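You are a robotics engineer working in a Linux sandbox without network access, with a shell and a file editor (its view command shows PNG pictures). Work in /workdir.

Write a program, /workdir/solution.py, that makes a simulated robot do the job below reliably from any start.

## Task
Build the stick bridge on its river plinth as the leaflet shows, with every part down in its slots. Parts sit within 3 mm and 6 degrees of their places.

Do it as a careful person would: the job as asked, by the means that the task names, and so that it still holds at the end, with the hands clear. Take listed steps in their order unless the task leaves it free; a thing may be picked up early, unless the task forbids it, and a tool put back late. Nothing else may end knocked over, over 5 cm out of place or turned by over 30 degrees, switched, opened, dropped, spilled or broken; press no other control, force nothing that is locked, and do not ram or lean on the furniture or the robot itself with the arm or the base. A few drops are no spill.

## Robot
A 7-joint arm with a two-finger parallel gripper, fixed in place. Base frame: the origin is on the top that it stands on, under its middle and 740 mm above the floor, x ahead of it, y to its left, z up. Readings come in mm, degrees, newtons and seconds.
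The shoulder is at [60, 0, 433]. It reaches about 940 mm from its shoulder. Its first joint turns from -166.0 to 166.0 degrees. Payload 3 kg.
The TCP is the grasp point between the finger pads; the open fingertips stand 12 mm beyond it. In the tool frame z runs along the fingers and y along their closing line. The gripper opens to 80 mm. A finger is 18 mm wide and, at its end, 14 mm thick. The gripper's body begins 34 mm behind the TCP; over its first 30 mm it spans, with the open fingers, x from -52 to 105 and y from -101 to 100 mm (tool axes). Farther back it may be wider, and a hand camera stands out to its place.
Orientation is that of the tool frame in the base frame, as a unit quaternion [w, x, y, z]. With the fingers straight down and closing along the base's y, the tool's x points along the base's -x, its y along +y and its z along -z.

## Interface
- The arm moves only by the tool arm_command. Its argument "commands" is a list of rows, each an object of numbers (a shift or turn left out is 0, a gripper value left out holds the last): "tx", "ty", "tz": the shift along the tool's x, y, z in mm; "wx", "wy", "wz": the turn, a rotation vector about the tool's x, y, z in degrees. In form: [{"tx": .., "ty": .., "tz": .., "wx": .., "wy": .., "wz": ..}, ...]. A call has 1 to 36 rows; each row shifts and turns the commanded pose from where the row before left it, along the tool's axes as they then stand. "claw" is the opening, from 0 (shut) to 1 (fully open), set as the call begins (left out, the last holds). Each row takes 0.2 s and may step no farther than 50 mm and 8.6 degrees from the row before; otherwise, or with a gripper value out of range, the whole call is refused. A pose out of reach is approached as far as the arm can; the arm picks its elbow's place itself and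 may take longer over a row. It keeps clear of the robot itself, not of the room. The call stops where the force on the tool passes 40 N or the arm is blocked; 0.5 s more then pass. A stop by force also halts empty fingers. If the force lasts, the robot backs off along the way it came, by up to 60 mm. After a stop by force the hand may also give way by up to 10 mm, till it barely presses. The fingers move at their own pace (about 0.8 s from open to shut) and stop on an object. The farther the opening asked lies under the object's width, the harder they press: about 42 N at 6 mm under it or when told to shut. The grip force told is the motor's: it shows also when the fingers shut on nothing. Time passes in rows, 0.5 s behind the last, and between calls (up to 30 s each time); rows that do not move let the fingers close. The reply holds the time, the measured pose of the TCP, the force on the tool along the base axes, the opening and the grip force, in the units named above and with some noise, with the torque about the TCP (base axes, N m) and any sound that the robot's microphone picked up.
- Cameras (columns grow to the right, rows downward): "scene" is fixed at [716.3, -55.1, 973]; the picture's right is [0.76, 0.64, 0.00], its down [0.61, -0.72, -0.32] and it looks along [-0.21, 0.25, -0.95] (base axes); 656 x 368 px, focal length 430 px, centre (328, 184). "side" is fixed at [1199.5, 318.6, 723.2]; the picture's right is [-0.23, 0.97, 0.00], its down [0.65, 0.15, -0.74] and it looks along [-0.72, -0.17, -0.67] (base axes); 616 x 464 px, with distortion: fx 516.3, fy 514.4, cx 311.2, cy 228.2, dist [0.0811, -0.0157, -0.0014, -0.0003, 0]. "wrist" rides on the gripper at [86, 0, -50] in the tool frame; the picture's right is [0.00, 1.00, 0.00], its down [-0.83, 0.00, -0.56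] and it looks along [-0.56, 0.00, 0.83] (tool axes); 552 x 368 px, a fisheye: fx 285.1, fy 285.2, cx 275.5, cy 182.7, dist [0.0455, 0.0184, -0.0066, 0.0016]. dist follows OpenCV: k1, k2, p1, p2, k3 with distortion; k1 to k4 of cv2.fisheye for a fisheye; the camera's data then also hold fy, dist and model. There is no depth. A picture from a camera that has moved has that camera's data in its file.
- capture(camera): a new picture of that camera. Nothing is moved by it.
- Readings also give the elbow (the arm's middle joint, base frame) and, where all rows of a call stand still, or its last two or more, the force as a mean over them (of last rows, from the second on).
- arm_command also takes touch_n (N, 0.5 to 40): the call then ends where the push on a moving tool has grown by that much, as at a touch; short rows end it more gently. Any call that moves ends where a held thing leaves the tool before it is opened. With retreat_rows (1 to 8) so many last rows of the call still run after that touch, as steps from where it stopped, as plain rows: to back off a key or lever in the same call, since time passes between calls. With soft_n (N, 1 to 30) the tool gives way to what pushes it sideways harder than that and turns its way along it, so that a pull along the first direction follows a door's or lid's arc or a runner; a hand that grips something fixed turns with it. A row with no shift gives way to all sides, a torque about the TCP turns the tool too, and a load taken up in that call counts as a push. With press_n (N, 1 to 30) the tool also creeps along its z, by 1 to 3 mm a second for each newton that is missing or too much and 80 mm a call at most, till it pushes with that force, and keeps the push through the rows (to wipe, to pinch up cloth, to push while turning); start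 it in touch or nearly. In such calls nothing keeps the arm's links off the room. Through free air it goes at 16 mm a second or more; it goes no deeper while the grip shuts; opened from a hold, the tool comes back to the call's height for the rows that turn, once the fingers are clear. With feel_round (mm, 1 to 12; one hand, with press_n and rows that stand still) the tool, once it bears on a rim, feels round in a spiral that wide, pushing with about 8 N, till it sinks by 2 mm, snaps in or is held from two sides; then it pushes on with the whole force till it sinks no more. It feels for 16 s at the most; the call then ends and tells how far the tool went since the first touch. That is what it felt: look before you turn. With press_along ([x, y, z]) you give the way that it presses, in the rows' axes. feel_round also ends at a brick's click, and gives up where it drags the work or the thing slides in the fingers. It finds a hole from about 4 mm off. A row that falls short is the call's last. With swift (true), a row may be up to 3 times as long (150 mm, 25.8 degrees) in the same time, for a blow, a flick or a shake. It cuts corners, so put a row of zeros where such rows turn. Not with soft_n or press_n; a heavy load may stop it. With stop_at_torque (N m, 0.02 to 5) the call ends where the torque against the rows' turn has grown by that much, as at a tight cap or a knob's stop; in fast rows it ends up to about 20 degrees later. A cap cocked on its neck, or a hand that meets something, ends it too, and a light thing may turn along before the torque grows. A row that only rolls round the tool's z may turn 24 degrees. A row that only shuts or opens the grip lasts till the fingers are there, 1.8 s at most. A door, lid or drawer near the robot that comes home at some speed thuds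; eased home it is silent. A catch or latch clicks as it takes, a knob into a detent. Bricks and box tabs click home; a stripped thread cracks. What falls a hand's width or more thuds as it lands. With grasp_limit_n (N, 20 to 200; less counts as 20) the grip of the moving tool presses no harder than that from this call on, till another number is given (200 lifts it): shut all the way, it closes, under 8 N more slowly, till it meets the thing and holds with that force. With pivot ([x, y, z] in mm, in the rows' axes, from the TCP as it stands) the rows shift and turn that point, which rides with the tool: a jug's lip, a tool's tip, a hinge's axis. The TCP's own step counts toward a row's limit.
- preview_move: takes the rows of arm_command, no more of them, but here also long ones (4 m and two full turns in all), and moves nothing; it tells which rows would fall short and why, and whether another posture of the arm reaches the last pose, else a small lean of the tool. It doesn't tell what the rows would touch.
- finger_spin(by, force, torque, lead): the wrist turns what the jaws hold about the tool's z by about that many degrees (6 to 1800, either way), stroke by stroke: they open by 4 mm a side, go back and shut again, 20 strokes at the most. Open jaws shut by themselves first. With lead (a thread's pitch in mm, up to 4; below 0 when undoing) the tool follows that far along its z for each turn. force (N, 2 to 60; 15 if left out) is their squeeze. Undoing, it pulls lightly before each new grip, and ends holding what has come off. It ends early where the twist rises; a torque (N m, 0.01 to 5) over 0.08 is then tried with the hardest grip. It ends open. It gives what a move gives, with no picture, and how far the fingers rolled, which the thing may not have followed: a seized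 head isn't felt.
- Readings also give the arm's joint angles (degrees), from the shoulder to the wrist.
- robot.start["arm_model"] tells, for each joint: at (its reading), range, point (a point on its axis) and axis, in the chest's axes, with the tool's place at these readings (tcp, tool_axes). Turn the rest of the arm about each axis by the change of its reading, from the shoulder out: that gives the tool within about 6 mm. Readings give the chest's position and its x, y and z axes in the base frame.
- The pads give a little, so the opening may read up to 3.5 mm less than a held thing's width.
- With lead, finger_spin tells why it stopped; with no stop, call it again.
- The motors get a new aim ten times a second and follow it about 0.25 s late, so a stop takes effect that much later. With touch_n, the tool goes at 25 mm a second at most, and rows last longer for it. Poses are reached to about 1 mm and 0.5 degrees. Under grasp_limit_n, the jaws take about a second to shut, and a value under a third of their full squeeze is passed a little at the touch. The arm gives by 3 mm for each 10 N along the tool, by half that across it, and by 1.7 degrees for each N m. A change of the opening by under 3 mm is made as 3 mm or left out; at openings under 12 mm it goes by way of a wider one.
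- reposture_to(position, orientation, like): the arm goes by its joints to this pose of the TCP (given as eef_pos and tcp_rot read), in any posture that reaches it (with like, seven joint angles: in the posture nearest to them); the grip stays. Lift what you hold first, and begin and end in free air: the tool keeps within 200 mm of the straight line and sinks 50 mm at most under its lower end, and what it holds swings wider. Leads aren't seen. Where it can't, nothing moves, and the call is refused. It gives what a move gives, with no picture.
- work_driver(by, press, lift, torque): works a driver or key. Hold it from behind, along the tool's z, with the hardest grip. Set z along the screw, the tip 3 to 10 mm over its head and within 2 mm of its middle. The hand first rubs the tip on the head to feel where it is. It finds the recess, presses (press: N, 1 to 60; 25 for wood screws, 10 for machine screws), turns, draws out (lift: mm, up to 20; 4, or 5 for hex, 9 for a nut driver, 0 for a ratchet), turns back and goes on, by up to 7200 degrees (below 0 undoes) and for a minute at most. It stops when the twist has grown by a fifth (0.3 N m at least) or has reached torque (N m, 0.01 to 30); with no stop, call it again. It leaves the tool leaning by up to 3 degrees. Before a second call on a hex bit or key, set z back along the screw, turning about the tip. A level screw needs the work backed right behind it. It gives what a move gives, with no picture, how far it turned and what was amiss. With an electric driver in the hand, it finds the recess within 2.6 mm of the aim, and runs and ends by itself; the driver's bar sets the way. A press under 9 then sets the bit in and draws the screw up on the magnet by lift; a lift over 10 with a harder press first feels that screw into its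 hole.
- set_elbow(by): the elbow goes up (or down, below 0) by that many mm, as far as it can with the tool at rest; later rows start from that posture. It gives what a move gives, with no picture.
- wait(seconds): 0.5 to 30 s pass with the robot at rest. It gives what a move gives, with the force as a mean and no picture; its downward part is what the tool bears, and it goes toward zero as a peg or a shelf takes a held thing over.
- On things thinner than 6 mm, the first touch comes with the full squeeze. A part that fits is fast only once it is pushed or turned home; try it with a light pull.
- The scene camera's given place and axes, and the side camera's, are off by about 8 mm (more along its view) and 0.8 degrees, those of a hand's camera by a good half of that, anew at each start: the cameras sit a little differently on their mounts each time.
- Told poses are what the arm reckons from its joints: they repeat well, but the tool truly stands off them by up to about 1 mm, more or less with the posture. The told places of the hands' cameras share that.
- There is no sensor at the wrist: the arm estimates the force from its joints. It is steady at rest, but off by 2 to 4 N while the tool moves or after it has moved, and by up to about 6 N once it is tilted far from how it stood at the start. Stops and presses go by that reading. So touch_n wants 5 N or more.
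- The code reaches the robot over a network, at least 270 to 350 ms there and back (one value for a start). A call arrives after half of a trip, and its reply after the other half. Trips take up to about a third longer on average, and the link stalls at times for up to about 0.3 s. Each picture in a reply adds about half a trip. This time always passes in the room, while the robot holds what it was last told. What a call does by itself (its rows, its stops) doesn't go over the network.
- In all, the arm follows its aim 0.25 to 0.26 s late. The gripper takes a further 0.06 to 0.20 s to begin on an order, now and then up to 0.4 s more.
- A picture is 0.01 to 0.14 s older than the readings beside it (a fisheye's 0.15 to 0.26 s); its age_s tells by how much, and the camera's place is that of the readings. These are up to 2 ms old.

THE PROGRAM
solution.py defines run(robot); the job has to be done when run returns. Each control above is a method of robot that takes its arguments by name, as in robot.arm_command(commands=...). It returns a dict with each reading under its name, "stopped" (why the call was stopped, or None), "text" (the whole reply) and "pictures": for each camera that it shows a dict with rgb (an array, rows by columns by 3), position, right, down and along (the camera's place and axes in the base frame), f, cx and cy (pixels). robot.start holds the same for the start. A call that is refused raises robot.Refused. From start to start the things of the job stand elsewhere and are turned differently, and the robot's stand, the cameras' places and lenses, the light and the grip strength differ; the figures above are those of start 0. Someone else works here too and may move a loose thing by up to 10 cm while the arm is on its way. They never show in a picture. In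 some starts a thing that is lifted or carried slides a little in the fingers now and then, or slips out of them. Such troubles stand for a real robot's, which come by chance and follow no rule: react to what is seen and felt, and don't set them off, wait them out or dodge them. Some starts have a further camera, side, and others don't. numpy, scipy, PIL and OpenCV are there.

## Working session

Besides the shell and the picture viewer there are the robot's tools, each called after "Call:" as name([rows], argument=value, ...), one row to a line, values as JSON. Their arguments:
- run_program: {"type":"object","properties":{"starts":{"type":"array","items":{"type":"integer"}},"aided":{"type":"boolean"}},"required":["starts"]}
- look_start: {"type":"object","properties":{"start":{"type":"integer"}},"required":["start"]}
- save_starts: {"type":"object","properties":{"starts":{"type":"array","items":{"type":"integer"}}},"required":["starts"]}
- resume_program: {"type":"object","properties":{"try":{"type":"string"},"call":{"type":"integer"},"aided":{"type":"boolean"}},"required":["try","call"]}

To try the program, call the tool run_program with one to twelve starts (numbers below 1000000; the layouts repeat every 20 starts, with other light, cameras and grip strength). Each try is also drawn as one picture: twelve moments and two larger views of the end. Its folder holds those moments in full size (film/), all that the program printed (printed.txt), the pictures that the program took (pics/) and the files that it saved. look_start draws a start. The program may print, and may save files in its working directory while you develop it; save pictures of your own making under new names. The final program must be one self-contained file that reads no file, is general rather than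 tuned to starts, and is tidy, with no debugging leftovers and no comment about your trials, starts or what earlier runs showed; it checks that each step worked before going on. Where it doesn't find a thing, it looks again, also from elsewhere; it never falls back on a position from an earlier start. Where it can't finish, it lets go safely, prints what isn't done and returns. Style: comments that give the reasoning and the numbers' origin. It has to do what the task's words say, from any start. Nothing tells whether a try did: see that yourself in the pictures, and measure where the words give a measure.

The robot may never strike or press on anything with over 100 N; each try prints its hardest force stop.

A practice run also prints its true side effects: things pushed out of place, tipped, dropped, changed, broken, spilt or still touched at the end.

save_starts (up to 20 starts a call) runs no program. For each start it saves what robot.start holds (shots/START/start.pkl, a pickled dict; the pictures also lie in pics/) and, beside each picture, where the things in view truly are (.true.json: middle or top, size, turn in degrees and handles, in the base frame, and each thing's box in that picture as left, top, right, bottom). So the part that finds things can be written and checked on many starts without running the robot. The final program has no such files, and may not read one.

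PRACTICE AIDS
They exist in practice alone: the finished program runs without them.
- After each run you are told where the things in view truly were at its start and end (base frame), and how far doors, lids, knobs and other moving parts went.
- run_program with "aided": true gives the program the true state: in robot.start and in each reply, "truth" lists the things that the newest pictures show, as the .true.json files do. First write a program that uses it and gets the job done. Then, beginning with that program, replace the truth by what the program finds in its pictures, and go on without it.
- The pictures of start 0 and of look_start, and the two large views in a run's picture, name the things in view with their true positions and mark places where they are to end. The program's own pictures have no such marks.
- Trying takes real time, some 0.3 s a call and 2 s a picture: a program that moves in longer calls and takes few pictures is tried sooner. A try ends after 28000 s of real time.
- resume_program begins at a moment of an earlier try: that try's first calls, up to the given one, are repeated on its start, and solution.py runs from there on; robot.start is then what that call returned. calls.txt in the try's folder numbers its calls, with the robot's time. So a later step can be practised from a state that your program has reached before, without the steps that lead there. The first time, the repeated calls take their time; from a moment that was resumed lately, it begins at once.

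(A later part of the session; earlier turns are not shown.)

```bash
cd /workdir && sed -n 541,1140p solution.py
```

```text
                                     np.arange(-half_y, half_y + 1, cell))

    def points(self, z):
        flat = np.stack([self.x, self.y, np.zeros(self.x.shape)], -1)
        return moved(self.frame, flat) * (1, 1, 0) + (0, 0, z)

    def layer(self, views, colour, z, known=()):
        """Where at height z all pictures that have a say show a colour: the things that high."""
        points = self.points(z)
        least = np.full(self.x.shape, 2, np.float32)
        for view in views:
            pixels = view.pixels(points)
            shown = sample(view.uncovered(known), pixels) > 0
            least[shown] = np.minimum(least, sample(view.colours[colour], pixels))[shown]
        return np.where(least > 1, 0, least)

    def stencil(self, outlines, yaw, grow=0):
        """Convex outlines, turned by yaw about the stencil's middle and grown by so many mm."""
        half = int((max(np.linalg.norm(o[:, :2], axis=1).max() for o in outlines) + 15) / self.cell)
        fine = np.zeros((8 * half + 4,) * 2, np.uint8)       # four times as fine, for soft borders
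        for outline in outlines:
            corners = moved(pose(turn=(0, 0, yaw)), outline)[:, :2] * 4 / self.cell + 4 * half + 1.5
            cv2.fillConvexPoly(fine, cv2.convexHull(corners.round().astype(np.int32)), 1)
        inside = cv2.distanceTransform(1 - fine, cv2.DIST_L2, 3) <= 4 * grow / self.cell
        return cv2.resize(inside.astype(np.float32), (2 * half + 1,) * 2, interpolation=cv2.INTER_AREA)

    def matches(self, layer, outlines, count, turns=180):
        """The level poses where the layer fills the outlines best and a rim round them least."""
        radius = max(np.linalg.norm(o[:, :2], axis=1).max() for o in outlines)
        yaws = np.arange(0, turns, min(8, np.degrees(2.5 * self.cell / radius)))
        best, best_yaw = np.full(layer.shape, -1.0), np.zeros(layer.shape)
        for yaw in yaws:
            inside = self.stencil(outlines, yaw)
            rim = self.stencil(outlines, yaw, 13) - self.stencil(outlines, yaw, 4)
            score = cv2.filter2D(layer, -1, inside / inside.sum() - 1.5 * rim / rim.sum(),
                                 borderType=cv2.BORDER_REPLICATE)
            best_yaw[score > best] = yaw
            best = np.maximum(best, score)
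        found = []
        for _ in range(count):
            peak = np.unravel_index(best.argmax(), best.shape)
            T = pose((self.x[peak], self.y[peak], 0), (0, 0, best_yaw[peak]))
            found.append((best[peak], raised(self.frame, -self.frame[2, 3]) @ T))
            off = np.abs(moved(inv(T), np.dstack([self.x, self.y, 0 * self.x])))
            best[(off[..., 0] < 0.7 * radius) & (off[..., 1] < 15)] = -1      # the same thing again
        return found


def locate(shape, T, views, others, reach, turn, spread):
    """Finds a shape that lies within reach mm and turn degrees of T: its pose and share of edges."""
    step, at = max(reach / 5, 1), pose(moved(T, shape.middle))
    turned = [at @ pose(turn=(0, 0, a)) @ inv(at) @ T
              for a in either_way(turn, np.degrees(step / shape.radius))]
    shifts = [pose((x, y, 0)) for x, y in itertools.product(either_way(reach, step), repeat=2)]
    poses = (np.array(shifts)[:, None] @ turned).reshape(-1, 4, 4)
    return best_fit(shape, poses, step, views, others, spread)


def pin_down(shape, T, views, others, spread):
    """As locate, for a stencil's match: that of a long part may be far off along its length."""
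    T, _ = locate(shape, T, views, others, 5, 5, spread)
    slid = [T @ pose((x, 0, 0)) for x in either_way(0.4 * shape.radius, 1)]
    return best_fit(shape, slid, 1, views, others, spread)


def jittered(shape, poses, step):
    """Poses of a shape, shifted and turned at random so that its corners move by about step mm."""
    size = shape.high - shape.middle
    levers = np.hypot(np.roll(size, 1), np.roll(size, 2))
    jitter = np.tile(np.eye(4), (len(poses), 1, 1))
    jitter[:, :3, :3] = Rotation.from_rotvec(RANDOM.normal(0, step / levers, (len(poses), 3))).as_matrix()
    jitter[:, :3, 3] = RANDOM.normal(0, step, (len(poses), 3))
    return poses @ pose(shape.middle) @ jitter @ pose(-shape.middle)


def overturns(shape):
    """No turn, and a half turn about a shape's length."""
    return [pose(shape.middle, (a, 0, 0)) @ pose(-shape.middle) for a in (0, 180)]


class Space:
    """A block of cells over the table, for finding a part that may lie in any way.

    A cell is 1 where all pictures show the part's colour, and -1 where one picture rules it out or
    where there is no room. Pixels that a known part of that colour covers have no say. Nor has the
    colour where it shows beside the board, for the floor and the leaflet may look like wood.
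    """

    CELL = 2.5

    def __init__(self, middle, half, views, colour, alike, unlike, firm, board):
        self.low = np.array([*(middle[:2] - half), 0])
        counts = (np.array([2 * half, 2 * half, 150]) / self.CELL).astype(int)
        self.cells = (self.low + self.CELL * np.moveaxis(np.indices(counts), 0, -1)).astype(np.float32)
        self.views, self.firm, self.solid = views, firm, [*alike, *unlike, *firm]
        says = []
        for view in views:
            say = (2 * view.colours[colour] - 1) * view.uncovered(alike)
            say = np.where(view.uncovered(unlike), say, say.clip(0))
            say, rays = sample(say, view.pixels(self.cells)), self.cells - view.camera[:3, 3]
            behind = self.cells - rays * self.cells[..., 2:] / rays[..., 2:].clip(None, -1)
            says.append(np.where(over_board(moved(inv(board), behind), 25), say, say.clip(None, 0)))
        against = np.min(says, 0).clip(-1, 0)
        self.value = against + (1 + against) * np.mean(np.clip(says, 0, 1), 0)
        for shape, T in self.solid:
            corners = moved(T, shape.corners)
            near = np.all((self.cells > corners.min(0)) & (self.cells < corners.max(0)), -1)
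            inside = shape.distance(moved(inv(T), self.cells[near])) < -1
            self.value[near] = np.where(inside, -1, self.value[near])

    def score(self, shape, poses):
        """High where a shape is filled and has nothing around it."""
        def values(points):
            at = points @ poses[:, :3, :3].transpose(0, 2, 1) + poses[:, None, :3, 3]
            at = np.moveaxis((at - self.low) / self.CELL, -1, 0)
            return map_coordinates(self.value, at, order=1, cval=-1)

        return values(shape.inner).mean(1) - values(shape.around).clip(0).mean(1)

    def breed(self, shape, rest):
        """A pose that scores well, bred from random ones that begin with the turn rest."""
        chance = self.value.clip(0.001).ravel().astype(float) ** 3
        cells = self.cells.reshape(-1, 3)[RANDOM.choice(chance.size, 4000, p=chance / chance.sum())]
        poses = np.array([pose(cell, (0, 0, RANDOM.uniform(0, 360))) @ rest
                          @ pose(-RANDOM.choice(shape.inner)) for cell in cells])
        # A truss nearly covers itself when it is moved by some bays or half bays, or turned over.
        leaps = np.array([pose((x, 0, 0)) @ turn
                          for x in either_way(shape.radius, 2) for turn in overturns(shape)])
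        for step in np.geomspace(5, 0.4, 16):
            best = poses[np.argsort(-self.score(shape, poses))[:len(poses) // 15]]
            poses = np.vstack([best, jittered(shape, np.resize(best, (1200, 4, 4)), step), best[0] @ leaps])
        return poses[0]

    def rests(self, shape, T):
        """Whether a shape neither cuts into what is firm nor floats, by more than a rough fit's error."""
        def gap(things):
            over_table = moved(T, shape.corners)[:, 2].min()
            return min(over_table, *(clearance(shape, T, *thing) for thing in things))

        return gap(self.firm) > -4 and gap(self.solid) < 5

    def polish(self, shape, T):
        near = jittered(shape, np.array([T] * 3000), 2)
        slid = [T @ pose((x, 0, 0)) for x in either_way(0.15 * shape.radius, 1)]
        T, share = best_fit(shape, [*slid, *near], 1.5, self.views, self.solid, (3, 3, 3, 4, 4, 4))
        return T, share * self.rests(shape, T)

    def find(self, shape):
        """The pose in which a shape shows best, and its share of edges.

        The colours bring it near. Which side is down they can hardly tell, but the edges can.
        """
        found = []
        for turn in ((0, 0, 0), (90, 0, 0), (-90, 0, 0), (180, 0, 0), (0, 90, 0)):
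            found.append(self.polish(shape, self.breed(shape, pose(turn=turn))))
        T, _ = max(found, key=lambda fitted: fitted[1])
        found += [self.polish(shape, T @ turn) for turn in overturns(shape)]
        return max(found, key=lambda fitted: fitted[1])


# ---------------------------------------------------------------------------------------- the arm

SHOULDER = np.array([60, 0, 433])
FULL_OPENING, MOST_ROWS, MOST_TURN = 80, 36, 8.4      # a row may turn by 8.6 degrees
PAD_HALF_WIDTH, PAD_TIP = 9, 12      # a finger is 18 mm wide and ends 12 mm beyond the TCP
MID_ROLL = 45       # the last joint is in mid range when the camera looks this far left of outward
# A stop at 40 N takes effect up to 0.35 s late, and the arm pushes with 3.3 N a mm: coming down by
# 7 mm a row, it can't get over 80 N on a thing that it doesn't know of.
MOST_SINK = 7
TOUCH = 8           # N; the estimate of the force is off by up to 6
HIGH = 340          # from here the fingers can sink by 50 mm and still pass over the leaflet

# The gripper's body, the box on its back, the camera on its stalk and the wrist, in the tool frame.
HAND = Shape([box((-32, 32), (-102, 102), (-110, -34)), box((-52, 0), (-25, 25), (-110, -34)),
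              box((0, 110), (-27, 27), (-110, -34)), box((-55, 55), (-55, 55), (-250, -110))], spacing=6)
# The robot's own stand: a plate that overhangs the table from 69 mm up.
STAND = Shape([box((-205, 148), (-135, 218), (0, 102))], spacing=10)


@functools.cache
def fingers(opening, margin=0):
    """Both fingers in the tool frame: the pads, and the shanks that flare out behind them."""
    y, m = opening / 2, margin
    x = PAD_HALF_WIDTH + m
    pad = box((-x, x), (y - m / 2, y + 14 + m), (-11 - m, PAD_TIP))
    shank = prism([(y + 5 - m, -11), (y + 14 + m, -2), (y + 29 + m, -24), (y + 29 + m, -36),
                   (y + 5 - m, -36)], 0, -x - 1, x + 1)
    return Shape(both_sides(1, pad, shank), spacing=3)


class Stuck(Exception):
    """A step that can't be done."""


class Retry(Exception):
    """A step that went wrong, but can be begun again."""


def roll_of(tool):
    """About how far the last joint stands from the middle of its range at this pose."""
    return wrap(yaw_of(tool) - heading(tool[:3, 3] - SHOULDER) - MID_ROLL)


def steps(A, B, shift, turn, sink=np.inf):
    """Poses from A to B, so far apart at most; the hand turns the way its last joint has room for."""
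    yaw = wrap(yaw_of(B) - yaw_of(A))
    if abs(yaw) > 30:
        swing = wrap(heading(B[:3, 3] - SHOULDER) - heading(A[:3, 3] - SHOULDER))
        yaw = roll_of(B) - roll_of(A) + swing

    def spun(T, by):
        return pose(T[:3, 3], (0, 0, by)) @ pose(-T[:3, 3]) @ T

    unspun = spun(B, -yaw)
    distance, tilt = apart(A, unspun)
    count = int(max(distance / shift, (abs(yaw) + tilt) / turn, (A[2, 3] - B[2, 3]) / sink)) + 1
    return [spun(between(A, unspun, k / count), yaw * k / count) for k in range(1, count + 1)]


def rows_along(start, path, *limits):
    rows = []
    for goal in path:
        for T in steps(start, goal, *limits):
            step, start = inv(start) @ T, T
            rows.append(dict(zip(('tx', 'ty', 'tz', 'wx', 'wy', 'wz'),
                                 map(float, [*step[:3, 3], *turn_of(step)]))))
    return rows


class Arm:
    """Moves the tool, and knows where it and its camera are."""

    def __init__(self, robot):
        self.robot = robot
        self.read(robot.start)
        self.told_mount = inv(self.tool) @ camera_pose(robot.start['pictures']['wrist'])
        self.mount = self.told_mount

    def read(self, reply):
        w, x, y, z = reply['tcp_rot']
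        self.tool = pose(reply['eef_pos'])
        self.tool[:3, :3] = Rotation.from_quat([x, y, z, w]).as_matrix()
        self.opening, self.stopped = reply['grip_width'], reply.get('stopped')
        self.twist = max(abs(reply['joint angles'][k]) for k in (2, 4))       # of upper arm and forearm

    def reaches(self, path):
        """Whether the arm can follow these poses from where it is."""
        rows = rows_along(self.tool, path, 400, 60)[:MOST_ROWS]
        try:
            return 'fall short' not in self.robot.preview_move(commands=rows)['text']
        except self.robot.Refused:      # it is too long a way
            return False

    def move(self, *path, shift=40, opening=None, **options):
        """Goes straight from pose to pose, shift mm a row; tells whether nothing stopped it."""
        rows = rows_along(self.tool, path, shift, MOST_TURN, MOST_SINK)
        if opening is not None:
            options['claw'] = min(opening / FULL_OPENING, 1)
        for first in range(0, len(rows), MOST_ROWS):
            reply = self.robot.arm_command(commands=rows[first:first + MOST_ROWS], **options)
            self.read(reply)
            if self.stopped or 'out of reach' in reply['text']:
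                break
        return not self.stopped

    def feel(self, goal, shift):
        """Goes to a pose, or till it touches. The force is only estimated, so a touch must repeat."""
        left = np.inf
        while not self.move(goal, shift=shift, touch_n=TOUCH) and apart(self.tool, goal)[0] < left - 1:
            left = apart(self.tool, goal)[0]

    def straighten(self, outward):
        """Goes high up toward a heading, with the elbow on top and the wrist in line.

        Left to itself, the arm swings its elbow out and rolls its wrist over a little more with
        each move, till joints are at their ends.
        """
        self.move(raised(self.tool, max(HIGH - self.tool[2, 3], 0)))
        home = pose(SHOULDER * (1, 1, 0), (0, 0, outward)) @ tool_pose((600, 0, HIGH), MID_ROLL)
        x, y, z, w = Rotation.from_matrix(home[:3, :3]).as_quat()
        joints = [outward, 13, 0, 117, 0, 50, -MID_ROLL]      # the arm in one upright plane, at that pose
        if self.tool[2, 3] > 120:       # the tool may sink by 50 mm on this way
            with contextlib.suppress(self.robot.Refused):
                self.read(self.robot.reposture_to(position=home[:3, 3].tolist(),
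                                                  orientation=[w, x, y, z], like=joints))

    def settle(self, goal, tolerance=0.4, lever=50):
        """Goes to a pose closely, also a lever's length from the TCP: a single move is up to 1.3 mm off."""
        for _ in range(4):
            miss = np.linalg.norm((self.tool[:3, 3] - goal[:3, 3]) * (1, 1, 0.5))
            there = max(miss, lever * np.radians(apart(self.tool, goal)[1])) < tolerance
< truncated lines 292-321 >
..._(self, kind, place, yaw, depth, bearers=()):
        self.kind, self.T, self.depth, self.bearers = kind, pose(place, (0, 0, yaw)), depth, bearers
        self.part = None

    def __str__(self):
        return f'{self.kind} at {pose_name(self.T)} of the plinth'


def bridge_slots():
    """The leaflet's steps, in its order."""
    seat = POCKET_Z + PIER_SEAT
    piers = [Slot('pier', (x, 0, POCKET_Z), 90, 7) for x in (-2 * BAY, 0, 2 * BAY)]
    decks = [Slot('deck', (x, 0, seat), 0, 10, pair) for x, pair in ((-BAY, piers[:2]), (BAY, piers[1:]))]
    trusses = [Slot('truss', (0, y, seat), 0, 10, piers) for y in (TRUSS_Y, -TRUSS_Y)]
    ties = [Slot('tie', (x, 0, seat + TRUSS_TOP - TIE_TEETH), 90, 7, trusses) for x in (0, -BAY, BAY)]
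    return piers + decks + trusses + ties


def like(T, other):
    """Of a part's two equal poses, the one that is turned like the other pose."""
    return T if T[:3, 0] @ other[:3, 0] > 0 else T @ HALF_TURN


def misfit(shape, T, goal):
    """How far the corners of a placed shape lie from those at its goal, along the base axes."""
    return moved(like(T, goal), shape.corners) - moved(goal, shape.corners)


# What shows of each part from above: its colour, a level in it, and its half sizes at that level.
LOOKS = {'tie': ('yellow', 12, 48, 6), 'deck': ('wood', 8, 55, 25), 'pier': ('wood', 30, 42, 11),
         'truss': ('wood', TRUSS_TOP - 3, 90, 4)}
STRAY = 120       # a part is sought this far from where it was: someone may move it by 100 mm
LYING = (3, 3, 0.3, 0.2, 0.2, 3)      # how far a fit may shift and turn a part that lies level
# A right fit finds 0.45 to 1 of its edges, a wrong one under 0.4. From afar a right one may find as
# few as 0.3, so there the colour has to agree as well. Over 0.6 there is no need to seek a better one.
LIKELY, SURE, CLEAR = 0.3, 0.4, 0.6
MOST_SHIFT, MOST_SKEW = 2.5, 5        # the task allows 3 mm and 6 degrees; the rest is for the fit's error


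class Scene:
    """Finds the plinth and the parts, and keeps track of them."""

    def __init__(self, robot, arm):
        self.robot, self.arm = robot, arm
        self.plinth, self.calibrated = None, False
        self.parts, self.racks, self.slots = [], [], bridge_slots()
        self.last_seen = []       # where parts were that have since gone missing

    def placed(self, but=None):
        """All known things as placed shapes."""
        return [(SHAPES['plinth'], self.plinth), *((p.shape, p.T) for p in self.parts if p is not but)]

    def built(self):
        """The plinth and what sits in it."""
        return [(SHAPES['plinth'], self.plinth), *((p.shape, p.T) for p in self.parts if p.slot)]

    def fixtures(self):
        return [(BOARD, self.plinth), (STAND, np.eye(4)), *self.racks]

    def loose(self):
        return [p for p in self.parts if not p.slot]

    def missing(self, kind):
        return sum(s.kind == kind for s in self.slots) - sum(p.kind == kind for p in self.parts)

    def headroom(self, points):
        """How far points lie over the slope behind the board that is left to the leaflet.

        The leaflet's foot is farther back than the board's edge, and it leans away at over 35 degrees.
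        """
        _, y, z = np.moveaxis(moved(inv(self.plinth), points), -1, 0)
        return z - np.clip((y - BOARD.high[1]) / 0.7, -50, LEAFLET_TOP)

    def fixed_view(self, camera='scene'):
        picture = self.robot.capture(camera=camera)['pictures'][camera]
        return View(picture, camera_pose(picture))

    # The plinth, and the camera's mount.

    def spot_plinth(self, view, plan):
        """The pose of the largest patch of paint, if it is about the plinth's size."""
        layer = plan.layer([view], 'paint', BOARD_Z + 11)
        score, T = plan.matches(layer, [SHAPES['plinth'].corners], 1)[0]
        return raised(T, BOARD_Z) if score > 0.35 else None     # a plinth in full view scores 0.7

    def sight_plinth(self, view, T):
        """The plinth's pose near T as one picture has it, and its share of edges.

        The camera's told place is off by about 5 mm, and more along its view: five times that is searched.
        """
        shape, ray, spread = SHAPES['plinth'], unit(T[:3, 3] - view.camera[:3, 3]), (8, 8, 8, 1, 1, 3)
        poses = [pose((x, y, 0) + far * ray) @ T for x, y, far in itertools.product(
            either_way(24, 3), either_way(24, 3), either_way(35, 5))]
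        T, _ = best_fit(shape, poses, 3, [view], [], spread)
        return locate(shape, T, [view], [], 8, 3, spread)

    def find_plinth(self):
        """Finds the plinth in a room camera or from one of several places, and goes over it."""
        arm, table = self.arm, Plan(pose((400, 0, 0)), 700, 900, 5)
        arm.move(raised(arm.tool, max(HIGH - arm.tool[2, 3], 0)), opening=FULL_OPENING)
        views = [View(p, camera_pose(p)) for p in self.robot.start['pictures'].values()]
        for bearing in (0, 50, -50, None):
            for T in (self.spot_plinth(view, table) for view in views):
                if T is not None:
                    arm.move(tool_pose((*T[:2, 3], HIGH), heading(T[:3, 3] - SHOULDER) + 105, 15))
                    view = arm.look()
                    T = self.spot_plinth(view, Plan(T, 300, 300, 3))
                    if T is not None:
                        self.plinth, share = self.sight_plinth(view, T)
                        if share > SURE:
                            return view
            if bearing is not None:
                place = moved(pose(SHOULDER * (1, 1, 0), (0, 0, bearing)), np.array([400, 0, 400]))
                arm.move(tool_pose(place, bearing, 15))
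                views = [arm.look(), self.fixed_view()]
        raise Stuck('the plinth was not found')

    def view_plinth(self):
        """Finds the plinth and which way round it lies; gives pictures of it from four sides and above."""
        views = [self.find_plinth()]
        self.plinth = pose((*self.plinth[:2, 3], BOARD_Z), (0, 0, heading(self.plinth[:3, 0])))
        outward = heading(self.plinth[:3, 3] - SHOULDER)
        for roll, lean, z in ((105, 0, 170), (185, 20, 170), (15, 20, 150), (-75, -10, 170)):
            self.arm.move(tool_pose((*self.plinth[:2, 3], z), outward + roll, lean))
            views.append(self.arm.look())
        # The plinth's y is to point at the leaflet: that is the side with less board.
        plan = Plan(self.plinth, 300, 250, 5)
        if np.sum(plan.layer(views, 'board', BOARD_Z) * plan.y) > 0:
            self.plinth = self.plinth @ HALF_TURN
        return views

    def calibrate(self, views):
        """Measures the camera's mount and the plinth's pose, and corrects the views by that.

        An error of the mount turns with the hand while the plinth stays, so the two come apart. Only
        their turns about the vertical don't: those need views from places that lie far apart.
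        """
        # The unknowns are the mount's error, as large as the camera's data allow, and the plinth's pose:
        # it lies level on the board.
        spread = np.array([6, 6, 9, 0.7, 0.7, 0.7, 20, 20, 0.3, 0.1, 0.1, 2])
        shape, sights, rough = SHAPES['plinth'], {}, np.zeros(12)

        def plinth(x):
            return self.plinth @ pose(x[6:9], x[9:])

        def seen_in(view, x):
            """Where the plinth shows to a camera that is taken to sit on its told mount."""
            return view.camera @ inv(view.camera @ pose(x[:3], x[3:6])) @ plinth(x)

        def misses(x):
            """Of the corners of the plinth's foot in each view, and of the unknowns themselves."""
            corners = [misfit(shape, T, seen_in(view, x))[:8].ravel() for view, T in sights.items()]
            return np.concatenate([*corners, x / spread])

        for view in views:      # each view narrows down where the next one will show the plinth
            T, share = self.sight_plinth(view, seen_in(view, rough))
            if share > CLEAR:
                sights[view] = T
                rough = least_squares(misses, rough, loss='soft_l1').x
        x, share = adjust([(shape, np.eye(4))], sights, lambda x, view: seen_in(view, rough + x), spread, [])
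        if share < SURE or len(sights) < 4:
            raise Retry("the pictures of the plinth don't agree")
        x += rough
        self.plinth, self.calibrated = plinth(x), True
        self.arm.mount = self.arm.mount @ pose(x[:3], x[3:6])
        for view in views:
            view.camera = view.tool @ self.arm.mount

    def register(self, view, others):
        """Corrects a view by what is built; gives the arm's error there, which changes with posture."""
        error, best = np.eye(4), SURE
        for start in (pose((x, y, 0)) for x, y in ((0, 0), (2.5, 0), (-2.5, 0), (0, 2.5), (0, -2.5))):
            motion, share = fit_group([(shape, start @ T) for shape, T in self.built()],
                                      pose(view.tool[:3, 3]), [view], others, (0.7, 0.7, 0.7, 0.1, 0.1, 0.2))
            if share > best:
                error, best = motion @ start, share
            if share > CLEAR:
                break
        view.camera = inv(error) @ view.camera
        view.blockers = [(shape, inv(error) @ T) for shape, T in view.blockers]
        return error

    # The parts.

    def search(self, kind, views):
        """Adds the parts of this kind that the pictures show and that aren't known yet."""
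        colour, level, length, width = LOOKS[kind]
        shape, plan = SHAPES[kind], Plan(self.plinth, 480, 300, 2)
        for rest in (RACK_Z, BOARD_Z) if kind in RACKS else (BOARD_Z,):
            if not self.missing(kind):
                break
            layer = plan.layer(views, colour, rest + level, self.placed()[1:])
            outline = box((-length, length), (-width, width), (0,))
            for score, T in plan.matches(layer, [outline], self.missing(kind) + 3):
                if self.missing(kind) and score > 0.2:      # a stencil is only a hint; the fit decides
                    T, share = pin_down(shape, raised(T, rest), views, self.placed(), LYING)
                    filled = np.concatenate([view.filled(shape, T, colour, self.placed()) for view in views])
                    if share > LIKELY and np.mean(filled) > 0.85 \
                            and not any(overlap(shape, T, *other) for other in self.placed()):
                        self.parts.append(Part(kind, T))
                        self.racks += [(RACKS[kind], T)] if rest == RACK_Z else []

    def hunt(self, kind, place, views):
        """Adds a part that lies in any way near a place; tells whether there was one."""
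        shape, colour = SHAPES[kind], LOOKS[kind][0]
        alike = [p for p in self.parts if colour == 'wood' or p.kind == kind]       # ties are wood too
        space = Space(place, STRAY + shape.radius, views, colour, [(p.shape, p.T) for p in alike],
                      [(p.shape, p.T) for p in self.parts if p not in alike],
                      [(SHAPES['plinth'], self.plinth), *self.fixtures()], self.plinth)
        T, share = space.find(shape)
        if share > SURE:
            self.parts.append(Part(kind, T))
        return share > SURE

    def refresh(self, place, views):
        """Measures the loose parts near a place anew, for a falling part may have knocked them."""
        for part in self.loose():
            if part.shape.distance(moved(inv(part.T), np.array([[*place[:2], part.T[2, 3]]])))[0] < STRAY:
                T, share = locate(part.shape, part.T, views, self.placed(part), 6, 8, LYING)
                part.T = T
                if share < LIKELY:
                    self.forget([part])

    def forget(self, parts):
        for part in parts:
            self.parts.remove(part)
            self.last_seen.append(part.T[:3, 3])
            if part.slot:
                part.slot.part = None

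    def gone(self, view):
        """The loose parts that this picture should show, by over 40 of their 150 points, and doesn't."""
        seen = [(p, view.filled(p.shape, p.T, LOOKS[p.kind][0], self.placed(p))) for p in self.loose()]
        return [p for p, filled in seen if len(filled) > 40 and filled.mean() < 0.6]

    def check_seat(self, part, slot, views):
        """Measures a part that was let go in a slot; if it is down in its place, it counts as built."""
        errors = [self.register(view, [(part.shape, part.T)]) for view in views]
        goal, others = like(self.goal(slot), part.T), self.placed(part)
        poses = [goal @ pose((x, y, z), (0, a, 0)) for x, y, z, a in itertools.product(
            either_way(3, 1), either_way(2, 1), range(8), either_way(4, 60 / part.shape.radius))]
        part.T, share = best_fit(part.shape, poses, 1, views, others, (2, 2, 2, 3, 2, 2), goal)
        height, (shift, turn) = misfit(part.shape, part.T, goal)[:, 2].max(), apart(part.T, goal)
        if share < LIKELY or max(height, shift) > MOST_SHIFT or turn > MOST_SKEW:
            return False
        # Down on its seat it lies level, but a truss may lean in its slots.
        x, y, _ = moved(inv(goal), part.T[:3, 3])
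        lean, _, yaw = turn_of(inv(goal) @ part.T) * (part.kind == 'truss', 0, 1)
        spread = (1, 1, 0.1, 2 if part.kind == 'truss' else 0.1, 0.05, 1)
        part.T, share = fit(part.shape, goal @ pose((x, y, 0), (lean, 0, yaw)), views, others, spread, goal)
        part.slot, slot.part = slot, part
        # The plinth has play in its cleats, and the pushes shift it.
        shift = np.mean([moved(error, goal[:3, 3]) - goal[:3, 3] for error in errors], axis=0) * (1, 1, 0)
        self.plinth = pose(shift) @ self.plinth
        for built in self.parts:
            built.T = pose(shift) @ built.T if built.slot else built.T
        return True

    def displaced(self, views):
        """The built parts that aren't where they were; one that bears another is known by that one."""
        for view in views:
            self.register(view, [(p.shape, p.T) for p in self.loose()])
        covered = {bearer for slot in self.slots if slot.part for bearer in slot.bearers}
        found = []
        for part in (slot.part for slot in self.slots if slot.part and slot not in covered):
            T, share = fit(part.shape, part.T, views, self.placed(part), (2, 2, 2, 2, 2, 2))
            if share < LIKELY or np.abs(misfit(part.shape, T, part.T)).max() > MOST_SHIFT:
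                found.append(part)
        return found

    def goal(self, slot):
        """A slot's pose, shifted and turned along with the parts that bear it."""
        planned = self.plinth @ slot.T
        if not slot.bearers:
            return planned
        contacts, shifts = [], []
        for bearer in slot.bearers:
            # The two cross at right angles, and meet at the height of the bearer's seat.
            at = bearer.T[:3, 3] + bearer.T[:3, 0] * (bearer.T[:3, 0] @ (slot.T - bearer.T)[:3, 3])
            at = moved(self.plinth, np.array([*at[:2], slot.T[2, 3] + 5]))
```

```bash
cd /workdir && sed -n 1141,1690p solution.py
```

```text
            drawn = self.plinth @ bearer.T
            contacts.append(moved(inv(planned), at)[0])
            shifts.append((moved(like(bearer.part.T, drawn) @ inv(drawn), at) - at) @ planned[:3, :3])
        shift = np.mean(shifts, axis=0)
        slope = np.polyfit(contacts, np.array(shifts)[:, 1], 1)[0]
        return planned @ pose((*shift[:2], 0), (0, 0, np.degrees(slope)))


# ---------------------------------------------------------------------------------------- the job

# Each pad touches with two rows of lands, 0.5 to 6.5 and 10.5 to 17.5 mm above the fingertip. A hold
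# closes across a part. It is a place along the part and the height of the fingertips on it, chosen so
# that the lands meet wood: a pier by its body, or high by its posts where the hand must pass over a
# truss. A truss is held only at its middle: held elsewhere it swings as it slides, and its long end
# comes down on a pier. For a part that has fallen over there follow its turn about its length and the
# width that is held, which on a part on its side is counted from its underside.
HOLDS = {'pier': [(0, 11.5), (15, 11.5), (-15, 11.5), (33, 28), (-33, 28), (30, 11.5), (-30, 11.5),
                  (33, -8, 90, 40), (-33, -8, 90, 40), (25, -18.5, 180, 22), (-25, -18.5, 180, 22)],
         'deck': [(0, -4.5), (15, -4.5), (-15, -4.5), (0, 3), (27, -4.5), (-27, -4.5), (35, 3), (-35, 3),
                  (45, -6, 180, 50), (-45, -6, 180, 50), (0, -6, 180, 50)],
         'truss': [(0, TRUSS_TOP - 13), (30, -1.5, 90, TRUSS_TOP), (-30, -1.5, 90, TRUSS_TOP),
                   (BAY / 2, -1.5, 90, 9), (-BAY / 2, -1.5, 90, 9)],
         'tie': [(0, 5), (10, 5), (-10, 5), (17, 5), (-17, 5), (33, 5), (-33, 5)]}
# A pinch closes along a part, on a pair of its posts or lugs, with one land at a corner of each
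# pad. The hand can turn far only about its closing line, so this is what rolls a fallen part upright.
# Given are the land's middle, the width there, and leans of the hand from the part's z, the best first.
PINCHES = {'pier': [((x, 7, 36.5), 16, (45, 55, 70, 90, 30, 15, 0, 110)) for x in (34, -34)],
           'truss': [((x, 1, 67), 24, (45, 60, 30, 90)) for x in (0, BAY, -BAY)]}
# How a part can be left on the board: its turn at rest, and how far it may be tipped from that when it
# is let go. A pier rocks back on to its foot from up to 35 degrees.
RESTS = {'pier': [((0, 0, 0), 0), ((0, 0, 0), 20), ((0, 90, 0), 0), ((90, 0, 0), 0)],
         'deck': [((0, 0, 0), 0), ((0, 90, 0), 0), ((180, 0, 0), 0)],
         'truss': [((90, 0, 0), 0)],
         'tie': [((0, 0, 0), 0)]}
IN_HAND = (2, 1, 2, 0.25, 2, 0.25)    # the pads fix a part but for sliding and swinging between them
SWINGS = [pose((0, 0, 5), (0, a, 0)) for a in (-20, 20)]      # the room left for that on the way
BERTH = 12          # on the way; the arm cuts corners, for it follows its aim late
NUDGES = ((0, 0), (0, 0), (0, 1.3), (0, -1.3), (2, 0), (-2, 0))      # of the aim, try after try
ENTERED = 6         # a part that is this near its seat is under the rim of the shallowest slots
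SLACK = 12          # the open fingers stand 6 mm off each side of a part
GIVE = 3.6          # the pads give, so the opening may read up to 3.5 mm under a held part's width
STANDOFF = 45       # from this far over its hold the camera sees a whole part, and the fingers clear it
SHOVE = 60          # a part that is pushed this far from a wall has room for a finger and its shank
MOST_STEPS = 40     # ten parts, and three more steps for each


class Grip:
    """A way to take a part: the tool's pose on it, and whether the part can go into its slot so.

    The open fingers may come twisted or canted against the part, which they square as they close.
    """

    def __init__(self, on_part, width, cost, final, twist=0, cant=0):
        self.on_part, self.width, self.cant, self.final = on_part, width, cant, final and not cant
        self.cost = cost + 2 * abs(twist) + 4 * abs(cant)
        a = np.radians(abs(twist) + abs(cant))
        self.opening = round(width / np.cos(a) + (30 if cant else 2 * PAD_HALF_WIDTH) * np.tan(a) + SLACK)
        # Canted, the hand goes so much deeper that the higher finger still has its hold.
        canted = pose((0, 0, 4 + width / 2 * np.sin(a) * bool(cant)), (cant, 0, 0)) @ pose((0, 0, -4))
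        self.approach = pose(on_part[:3, 3], (0, 0, twist)) @ pose(-on_part[:3, 3]) @ on_part @ canted


def holds(kind):
    for (rank, hold), flip, lean in itertools.product(enumerate(HOLDS[kind]), (0, 180), either_way(40, 10)):
        along, tip, *fallen = hold
        roll, width = fallen or (0, 2 * SHAPES[kind].high[1])
        a = np.radians(lean)
        height = tip - abs(lean) / 12 * (tip > 4) + PAD_TIP * np.cos(a) + PAD_HALF_WIDTH * abs(np.sin(a))
        on_part = pose(turn=(-roll, 0, 0)) @ pose((0, -width / 2 * (roll == 90), 0), (0, 0, flip)) \
            @ tool_pose((along, 0, height), 0, lean)
        # Only a tie is light and low enough to be turned by the fingers. With the camera
        # leaning far down, it would see the part end-on and measure it too badly for a slot.
        twists = either_way(60 if abs(along) < 20 else 45, 15) if kind == 'tie' else [0]
        for same in EQUALS if roll == 90 else EQUALS[:1]:
            for twist, cant in [*((a, 0) for a in twists), *((0, a) for a in (12, -12, 24, -24))]:
                yield Grip(same @ on_part, round(width), 6 * rank + abs(lean),
                           not roll and lean >= -10, twist, cant)


def pinches(kind):
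    for middle, width, leans in PINCHES.get(kind, ()):
        for (rank, lean), flip, land in itertools.product(enumerate(leans), (0, 180), (5.5, -5.5)):
            on_part = tool_pose(middle, 90, lean) @ pose(turn=(0, 0, flip)) @ pose((land, 0, 3.5 - PAD_TIP))
            yield from (Grip(same @ on_part, width, 60 + 6 * rank, kind == 'truss') for same in EQUALS)


@functools.cache
def grips(kind):
    """The holds and pinches with which the open hand is clear of the part itself."""
    part = SHAPES[kind], np.eye(4)
    return [grip for grip in (*holds(kind), *pinches(kind))
            if grip.opening <= FULL_OPENING and clearance(HAND, grip.approach, *part) > 3
            and clearance(fingers(grip.opening), grip.approach, *part) > MODEL_ERROR]


# One move of a part: the grips to choose from, the goals, and the gap that the hand is to keep there.
# A goal is a pair of poses: where the part is let go, and where it then rests.
Stage = collections.namedtuple('Stage', 'grips goals gap')


def backed(tool, distance):
    """The pose this far up from a part that is between the fingers, along the faces of the pads."""
    return pose(distance * unit((0, 0, 1) - tool[2, 1] * tool[:3, 1])) @ tool


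def strain(tool):
    """A cost for poses near the ends of the reach.

    By the arm's model, the wrist lies 207 mm behind the TCP and 88 mm to one side, and it gets 200 to
    719 mm from the shoulder. The last joint turns by 166 degrees either way.
    """
    back = tool[:3, 3] - 207 * tool[:3, 2] - SHOULDER
    span = np.linalg.norm(back - 88 * unit(back - (back @ tool[:3, 2]) * tool[:3, 2]))
    if not 205 < span < 718 or abs(roll_of(tool)) > 160:
        return np.inf
    return 3 * max(220 - span, 0) + 10 * max(span - 708, 0)


def toil(grip, start):
    """The cost of taking a part that lies so."""
    take = start @ grip.approach
    return grip.cost + strain(take) + strain(backed(take, STANDOFF))


def effort(tool):
    """Turning costs a little, and so does a lean outward, where the wrist is near its dead point."""
    return abs(roll_of(tool)) / 20 + 20 * max(tool[:2, 2] @ unit((tool[:3, 3] - SHOULDER)[:2]), 0)


class Builder:
    """Takes the parts to their slots."""

    def __init__(self, robot):
        self.arm = Arm(robot)
        self.scene = Scene(robot, self.arm)
        self.load, self.held = None, None      # the part in the fingers, and its pose in the tool frame
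        self.grip, self.origin = None, None    # how that part was taken, and from where
        self.centre = 0                        # the tool's y at which the camera sees the pads meet
        self.failed_grips = set()

    # Getting about.

    def fits(self, tool, opening, part=None, gap=2.5):
        """Whether the arm may get to a pose with a gap to all things; the fingers may touch the part."""
        # Tilted by over 75 degrees, or by 37 to its side, the hand would lay the wrist on the table.
        if tool[2, 2] > -0.25 or abs(tool[2, 1]) > 0.6 or strain(tool) == np.inf:
            return False
        scene, pads, skin = self.scene, fingers(opening), moved(tool, HAND.skin)
        if min(skin[:, 2].min(), scene.headroom(skin).min()) <= gap \
                or moved(tool, pads.corners)[:, 2].min() <= 1:
            return False
        return all(clearance(HAND, tool, *thing) > gap and clearance(pads, tool, *thing) > finger_gap
                   for things, finger_gap in ((scene.fixtures(), 0.5), (scene.placed(part), 1.5))
                   for thing in things)

    def arch(self, start, goal, load=None, held=None):
        """The lowest arch, from over start to over goal, on which hand and load give all a berth."""
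        points = [HAND.skin, fingers(FULL_OPENING).skin[::2], fingers(0).corners]
        if load:
            points += [moved(swing @ held, load.shape.skin[::5]) for swing in SWINGS]
        path = [start, *steps(start, goal, 15, 6)]
        swept = np.array([moved(T, np.vstack(points)) - (0, 0, T[2, 3]) for T in path])
        needed = np.maximum(RACK_TOP + BERTH - swept[..., 2], -self.scene.headroom(swept))
        things = [(*thing, BERTH) for thing in [*self.scene.placed(load), (STAND, np.eye(4))]]
        # Someone may have moved a part by 100 mm; of those that stand free, a pier is over the racks.
        things += [(p.shape, p.T, 110) for p in self.scene.loose() if p.kind == 'pier' and p is not load]
        for shape, T, margin in things:
            level = pose((*T[:2, 3], 0), (0, 0, heading(T[:3, 0])))
            corners, flat = moved(inv(level) @ T, shape.corners), moved(inv(level), swept)
            over = np.all(((flat > corners.min(0) - margin) & (flat < corners.max(0) + margin))[..., :2], -1)
            needed[over] = np.maximum(needed, corners[:, 2].max() + BERTH - flat[..., 2])[over]
        heights = maximum_filter1d(needed.max(1), 3)
        heights[[0, -1]] = np.maximum(heights[[0, -1]], (start[2, 3], goal[2, 3]))
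        bends = [0]
        while bends[-1] < len(path) - 1:        # as a string lies that is drawn tight over these heights
            rise = heights[bends[-1] + 1:] - heights[bends[-1]]
            bends.append(bends[-1] + 1 + np.argmax((rise - 1) / np.arange(1, len(rise) + 1)))
        return [raised(path[k], heights[k] - path[k][2, 3]) for k in bends]

    def straighten(self):
        self.arm.straighten(heading(self.scene.plinth[:3, 3] - SHOULDER))
        self.check_load()

    def travel(self, goal, opening=None):
        """Goes up, over and down. Where the arm falls short of that, it is straightened and tries again."""
        for again in (False, True):
            if again:
                self.straighten()
            up, *over = self.arch(self.arm.tool, goal, self.load, self.held)
            for leg in ([up], over, [goal]):
                if max(apart(self.arm.tool, leg[-1])) > 2:
                    free = self.arm.move(*leg, opening=opening)
                    self.check_load()
                    if not free:
                        raise Retry(f'the arm was stopped: {self.arm.stopped}')
                    if max(apart(self.arm.tool, leg[-1])) > 6:
                        break
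            else:
                return
        raise Retry(f"the arm doesn't get to {pose_name(goal)}")

    def look_round(self, place, height=170, count=4):
        """Pictures of a place from above, from up to so many sides."""
        arm, views = self.arm, []
        arm.move(raised(arm.tool, max(height - arm.tool[2, 3], 0)), opening=FULL_OPENING)
        # Where the arm can't stand over the place, it looks from nearer the plinth.
        stands = [(pose((*(place + (self.scene.plinth[:3, 3] - place) * share)[:2], height)),
                   tool_pose((-back, 0, 0), 0, lean))
                  for share, back, lean in ((0, 45, 0), (0, 0, 20), (0.25, 0, 20), (0.5, 0, 20))]
        first = roll_of(arm.tool)
        for roll in sorted((-135, -45, 45, 135), key=lambda roll: abs(roll - first)):
            if arm.twist > 75:      # past a quarter turn, the wrist rolls over
                self.straighten()
            yaw = heading(place - SHOULDER) + MID_ROLL + roll
            poses = (at @ pose(turn=(0, 0, yaw)) @ tool for at, tool in stands)
            T = next((T for T in poses if self.fits(T, FULL_OPENING, gap=10) and arm.reaches([T])), None)
            if T is not None:
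                with contextlib.suppress(Retry):
                    self.travel(T)
                views.append(arm.look())
            if len(views) == count:
                break
        return views

    # Keeping track.

    def on_board(self, *xs):
        return [moved(self.scene.plinth, np.array([x, BOARD.middle[1], 0])) for x in xs]

    def find_kit(self):
        """Finds the plinth, and the parts where the kit has laid them out, upright and level."""
        scene = self.scene
        views = scene.view_plinth()
        for count in (1, 3):
            if any(map(scene.missing, LOOKS)):
                for place in self.on_board(230, -230):
                    views += self.look_round(place, 200, count)
                if not scene.calibrated:
                    scene.calibrate(views)
                for kind in LOOKS:
                    scene.search(kind, views)

    def find_strays(self):
        """Finds the missing parts: where they were last, or else anywhere on the board.

        Nothing is carried while a part is missing, for it may lie just where the load is to go.
        """
        scene = self.scene
        elsewhere = self.on_board(0, 150, -150, 300, -300)
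        while any(map(scene.missing, LOOKS)):
            if not scene.last_seen and not elsewhere:
                raise Stuck('not found: ' + ', '.join(filter(scene.missing, LOOKS)))
            place = (scene.last_seen or elsewhere).pop(0)
            if views := self.look_round(place):
                scene.refresh(place, views)
                for kind in LOOKS:
                    while scene.missing(kind) and scene.hunt(kind, place, views):
                        pass
        scene.last_seen = []

    def lose(self, parts, why):
        self.scene.forget(parts)
        raise Retry(why)

    def check_load(self):
        if self.load and self.arm.opening < self.grip.width - GIVE:
            part, self.load = self.load, None
            part.T = self.arm.tool @ self.held
            self.lose([part], f'the {part} slipped out of the fingers')

    def inspect(self):
        """Checks that what is built is still in place."""
        if any(slot.part for slot in self.scene.slots):
            parts = self.scene.displaced(self.look_round(self.scene.plinth[:3, 3], 200))
            if parts:
                self.lose(parts, 'out of place: ' + ', '.join(map(str, parts)))

    # Taking.

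    def ways(self, part, start, stage):
        """The grips that take a part from a pose to a stage, each with the numbers of such goals."""
        ranks = {grip: toil(grip, start) + effort(start @ grip.approach) for grip in stage.grips}
        for grip in sorted(ranks, key=ranks.get):
            take = start @ grip.approach
            if ranks[grip] < np.inf and grip not in self.failed_grips and self.fits(take, grip.opening, part):
                puts = [release @ grip.on_part for release, _ in stage.goals]
                # Best is a goal that is near, with little turning, and with the fingers down.
                costs = [abs(roll_of(put) - roll_of(take) / 2) + np.linalg.norm(put[:3, 3] - take[:3, 3]) / 5
                         + 100 * put[2, 2] + 5 * effort(put) for put in puts]
                yield from ((grip, k) for k in np.argsort(costs)
                            if self.fits(puts[k], grip.width + SLACK, part, stage.gap))

    def plan(self, part, start, stage, *later):
        """The grip and the goal of the first such way that the arm says it can go, and go on from."""
        goes_on = functools.cache(lambda k: not later or self.plan(part, stage.goals[k][1], later[0]))
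        for grip, group in itertools.groupby(self.ways(part, start, stage), lambda way: way[0]):
            take = start @ grip.approach
            fetch = [*self.arch(self.arm.tool, backed(take, STANDOFF)), backed(take, STANDOFF), take]
            for _, k in itertools.islice(group, 8):
                put = stage.goals[k][0] @ grip.on_part
                carry = self.arch(take, raised(put, 25), part, inv(grip.on_part))
                if self.arm.reaches([*fetch, *carry, put]):
                    if goes_on(k):
                        return grip, stage.goals[k]
                elif not self.arm.reaches([*fetch, carry[0]]):
                    break
        return None

    def places(self, part):
        """Goals in the roomiest spots of the board. On its front row a lying truss juts over the edge."""
        scene, shape = self.scene, part.shape
        things = [*scene.placed(part), *scene.racks]
        spots = moved(scene.plinth, box(range(-300, 301, 60), np.arange(BOARD.low[1] + 25, 0, 45), (0,)))
        room = np.min([other.distance(moved(inv(T), spots)) for other, T in things], axis=0)
        far = np.linalg.norm(spots - scene.plinth[:3, 3], axis=1)
        spots = spots[np.argsort(far / 5 - np.minimum(room, 70))]
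        goals = []
        for spot, yaw, (turn, tip) in itertools.product(spots[:6], range(0, 360, 30), RESTS[part.kind]):
            at = pose(spot, (0, 0, heading(scene.plinth[:3, 0]) + yaw))
            turned = (at @ pose(turn=(a, 0, 0)) @ pose(turn=turn) @ pose(-shape.middle) for a in (tip, 0))
            release, rest = (raised(T, BOARD_Z - moved(T, shape.corners)[:, 2].min()) for T in turned)
            if all(clearance(shape, rest, *other) > 10 for other in things):
                goals += [(release @ same, rest @ same) for same in EQUALS]
        return goals

    def squared(self, held):
        """The load's pose in the tool frame, once the pads have squared and centred it."""
        held = pose(turn=-turn_of(held @ self.grip.on_part) * (1, 0, 1)) @ held
        return pose((0, self.centre - (held @ self.grip.on_part)[1, 3], 0)) @ held

    def take(self, part, grip):
        """Looks at the part closely and grips it."""
        arm, scene = self.arm, self.scene
        self.failed_grips.add(grip)
        self.travel(backed(part.T @ grip.approach, STANDOFF), grip.opening)
        view = arm.look()
        T, share = locate(part.shape, part.T, [view], scene.placed(part), 6, 5, LYING)
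        gone = {*scene.gone(view), *([part] if share < SURE else [])}
        if gone:
            self.failed_grips.remove(grip)
            self.lose(gone, 'moved: ' + ', '.join(map(str, gone)))
        part.T = T
        take = part.T @ grip.approach
        arm.move(backed(take, 16))
        arm.feel(take, 5)
        arm.settle(take, 0.7)
        if apart(arm.tool, take)[0] < 2.5:
            arm.set_opening(0)
        if not grip.width - GIVE < arm.opening < (grip.width + 1.5 if grip.final else grip.opening - 8):
            arm.set_opening(grip.opening)
            self.lose([part], f'the fingers missed the {part}')
        self.failed_grips.remove(grip)
        held = inv(arm.tool) @ part.T if np.allclose(grip.approach, grip.on_part) else inv(grip.on_part)
        self.load, self.grip, self.origin = part, grip, part.T
        self.held = self.squared(held)
        # Squared, it may reach under the edge of the stand, and must come out before it can rise.
        under = 6 - STAND.distance(moved(arm.tool @ self.held, part.shape.skin)).min()
        if under > 0:
            arm.move(raised(arm.tool, 16), pose((under, 0, 16)) @ arm.tool, shift=8)

    # Setting down.

    def see_load(self):
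        """Measures the part in the fingers against what is built; gives the arm's error."""
        self.check_load()
        view, part, scene = self.arm.look(), self.load, self.scene
        error = scene.register(view, [(part.shape, view.tool @ self.held)])
        tool, others, held = inv(error) @ view.tool, scene.placed(part), self.squared(self.held)
        # Its weight may have drawn it down between the pads, and a push may have shifted and turned it.
        sunk = [raised(tool @ held, -drop) for drop in np.arange(0, 15, 0.25)]
        pushed = [tool @ pose((x, 0, z), (0, a, 0)) @ held for x, z, a in itertools.product(
            either_way(6, 1.5), either_way(6, 1.5), either_way(9, 1.5))]
        fits = [best_fit(part.shape, poses, step, [view], others, IN_HAND, tool)
                for poses, step in ((sunk, 0.5), (pushed, 1.5))]
        # A deck fits nearly as well one plank on, so each mm sideways in the fingers counts against a fit.
        sideways = [np.linalg.norm((T @ inv(held) - tool)[:2, 3]) for T, _ in fits]
        part.T, share = fits[np.argmax([share - 0.02 * mm for (_, share), mm in zip(fits, sideways)])]
        if share < LIKELY:
            raise Retry(f"the {part.kind} doesn't show where the fingers should hold it")
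        self.held = inv(tool) @ part.T
        if share > CLEAR:
            self.centre = (self.held @ self.grip.on_part)[1, 3]
        return error

    def lower(self, goal, depth):
        """Lowers the load into a slot that is so deep, till it is under the rim."""
        arm, part = self.arm, self.load
        hover = depth + BERTH + part.shape.radius / 6     # clear of the rim even if it swings by 10 degrees
        self.travel(raised(goal @ inv(self.held), hover))
        for nudge in NUDGES:
            for _ in range(3):
                put = self.see_load() @ goal @ pose((*nudge, 0)) @ inv(self.held)
                miss, tilt = apart(arm.tool, raised(put, hover))
                if miss < 5 and tilt < 1.5:
                    break
                arm.move(raised(put, hover))
            arm.settle(raised(put, depth + 2), lever=0.7 * part.shape.radius)
            self.check_load()
            arm.feel(raised(put, -1.5), 1.2)     # slowly: at speed a graze reads as a touch
            self.see_load()
            heights = misfit(part.shape, part.T, goal)[:, 2]
            if heights.max() < ENTERED and np.ptp(heights) < depth:
                return
            arm.move(raised(put, hover), shift=10)
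        raise Retry(f"the {part.kind} doesn't go in")

    def let_go(self):
        """Opens a little and lifts off. The arm is too stiff to follow a bevel, but a freed part does."""
        self.arm.set_opening(self.grip.width + SLACK)
        self.load = None
        self.arm.move(backed(self.arm.tool, STANDOFF), shift=15)

    def set_down(self, height):
        """Lowers the tool to a height, or till the load touches something, and lets go."""
        self.arm.feel(raised(self.arm.tool, height - self.arm.tool[2, 3]), 3)
        self.load.T = self.arm.tool @ self.held
        self.let_go()

    def put_down(self, goal):
        put = goal @ inv(self.held)
        self.travel(raised(put, 25))
        self.arm.settle(raised(put, 15))
        self.set_down(put[2, 3])

    def put_back(self):
        """Returns a load to where it was taken, or else sets it down on what is below."""
        with contextlib.suppress(Retry):
            if self.load:
                self.put_down(self.origin)
        if self.load:
            self.set_down(0)

    def look_across(self, part):
        """A picture of a part from its side."""
        place = moved(part.T, part.shape.middle) + (0, 0, 110)
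        poses = [tool_pose(place, heading(part.T[:3, 1]) + flip, lean)
                 for lean in (0, 15) for flip in (0, 180)]
        for T in sorted(poses, key=lambda T: abs(roll_of(T)) > 110):
            if self.fits(T, FULL_OPENING, gap=10):
                with contextlib.suppress(Retry):
                    self.travel(T, FULL_OPENING)
                break
        return self.arm.look()

    # The whole.

    def insert(self, part, grip, slot, goal):
        self.take(part, grip)
        self.lower(goal, slot.depth)
        self.let_go()
        if not self.scene.check_seat(part, slot, [self.arm.look(), self.look_across(part)]):
            raise Retry(f'the {slot} is not down in its slots')

    def relay(self, part, last):
        """Leaves a part on the board so that it needs a move less to its slot; tells if there was a way."""
        places, stages = self.places(part), [last]
        plain = [grip for grip in grips(part.kind) if not grip.cant]
        for _ in range(3):
            goals = [place for place in places if any(self.ways(part, place[1], stages[0]))]
            if plan := self.plan(part, part.T, Stage(grips(part.kind), goals, 6), *stages):
                grip, (release, rest) = plan
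                self.take(part, grip)
                self.put_down(release)
                if max(apart(release, rest)) > 1:       # it has yet to settle
                    self.scene.forget([part])
                return True
            stages.insert(0, Stage(plain, goals, 6))
        return False

    def shove(self, part):
        """Pushes a part that no grip gets at toward more room, with shut fingers; tells if it could."""
        arm, scene = self.arm, self.scene
        things, middle = [*scene.placed(part), *scene.racks], moved(part.T, part.shape.middle)
        heights = moved(part.T, part.shape.corners)[:, 2]
        open_board = moved(scene.plinth, np.array([0, -125, 0]))      # the strip in front of the plinth

        def room(shift):
            return min(clearance(part.shape, pose(shift) @ part.T, *thing) for thing in things)

        ways = [pose(turn=(0, 0, a))[:3, 0] for a in range(0, 360, 10)]
        ways = [way for way in ways if min(room(s * way) for s in range(5, SHOVE + 1, 5)) > -3
                and over_board(moved(inv(scene.plinth), middle + SHOVE * way), -15)]
        ways.sort(key=lambda way: np.linalg.norm(middle + SHOVE * way - open_board) / 5 - room(SHOVE * way))
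        for way, z, yaw, lean in itertools.product(
                ways, np.arange(heights.min() + 2, heights.max() - 2, 4), range(0, 360, 45), (0, 20)):
            line = [tool_pose((*(middle + s * way)[:2], z), heading(way) + yaw, lean) @ pose((0, 0, -PAD_TIP))
                    for s in range(-160, SHOVE, 5)]
            touches = (k for k, T in enumerate(line) if clearance(fingers(0), T, part.shape, part.T) < 0)
            first = next(touches, 0)
            line = line[max(first - 2, 0):first + SHOVE // 5]
            if first > 1 and self.fits(line[0], 0) and all(self.fits(T, 0, part) for T in line) \
                    and arm.reaches([raised(line[0], 40), line[0], line[-1]]):
                self.travel(raised(line[0], 40), 0)
                if arm.move(line[0], touch_n=TOUCH):
                    arm.feel(line[-1], 4)
                arm.move(raised(arm.tool, 40))
                part.T = pose(SHOVE * way) @ part.T
                scene.forget([part])
                return True
        return False

    def work_on(self, slot):
        """Fills a slot, or else brings a part for it nearer to where it can be taken well."""
        self.straighten()
        scene, goal = self.scene, self.scene.goal(slot)
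        parts = sorted((p for p in scene.loose() if p.kind == slot.kind), key=lambda p: apart(p.T, goal)[0])
        # A part that has fallen on to the plinth or the bridge is in the way of the others.
        parts = [p for p in parts if any(clearance(p.shape, p.T, *b) < 15 for b in scene.built())] or parts
        last = Stage([g for g in grips(slot.kind) if g.final], [(goal @ same,) * 2 for same in EQUALS], 2.5)
        # Of all parts that will do, one with an easy grip goes first: that may make room round the others.
        for (low, high), part in itertools.product(itertools.pairwise((0, 1, 15, 45, np.inf)), parts):
            choice = [grip for grip in last.grips if low <= toil(grip, part.T) < high]
            if plan := self.plan(part, part.T, last._replace(grips=choice)):
                grip, (goal, _) = plan
                return self.insert(part, grip, slot, goal)
        if not any(self.relay(part, last) for part in parts) and not any(map(self.shove, parts)):
            raise Stuck(f'no part can be brought to the {slot}')

    def build(self):
        """Fills the slots in their order. After a mishap it first finds all parts and checks the bridge."""
        scene, upset = self.scene, False
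        for _ in range(MOST_STEPS):
            try:
                if not scene.calibrated:
                    self.find_kit()
                self.put_back()
                self.find_strays()
                slot = next((slot for slot in scene.slots if not slot.part), None)
                if upset or not slot:
                    self.inspect()
                if not slot:
                    return
                upset = False
                self.work_on(slot)
            except (Retry, self.arm.robot.Refused) as why:
                print('Once more:', why)
                upset = True
        raise Stuck('too many steps went wrong')


def run(robot):
    builder = Builder(robot)
    try:
        builder.build()
        print('The bridge is built: all parts are down in their slots.')
    except Exception as why:        # whatever the cause, nothing may be left hanging in the fingers
        empty = [str(slot) for slot in builder.scene.slots if not slot.part]
        print(f'Stopped: {why}. Not done:', '; '.join(empty) or 'the last check')
    builder.put_back()
    builder.arm.move(raised(builder.arm.tool, 100))
```

```bash
cd /workdir && cp solution.py bak/final_046.py && mkdir -p bak/src_046 && cp src/*.py bak/src_046/
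```

```text
(no output)
```

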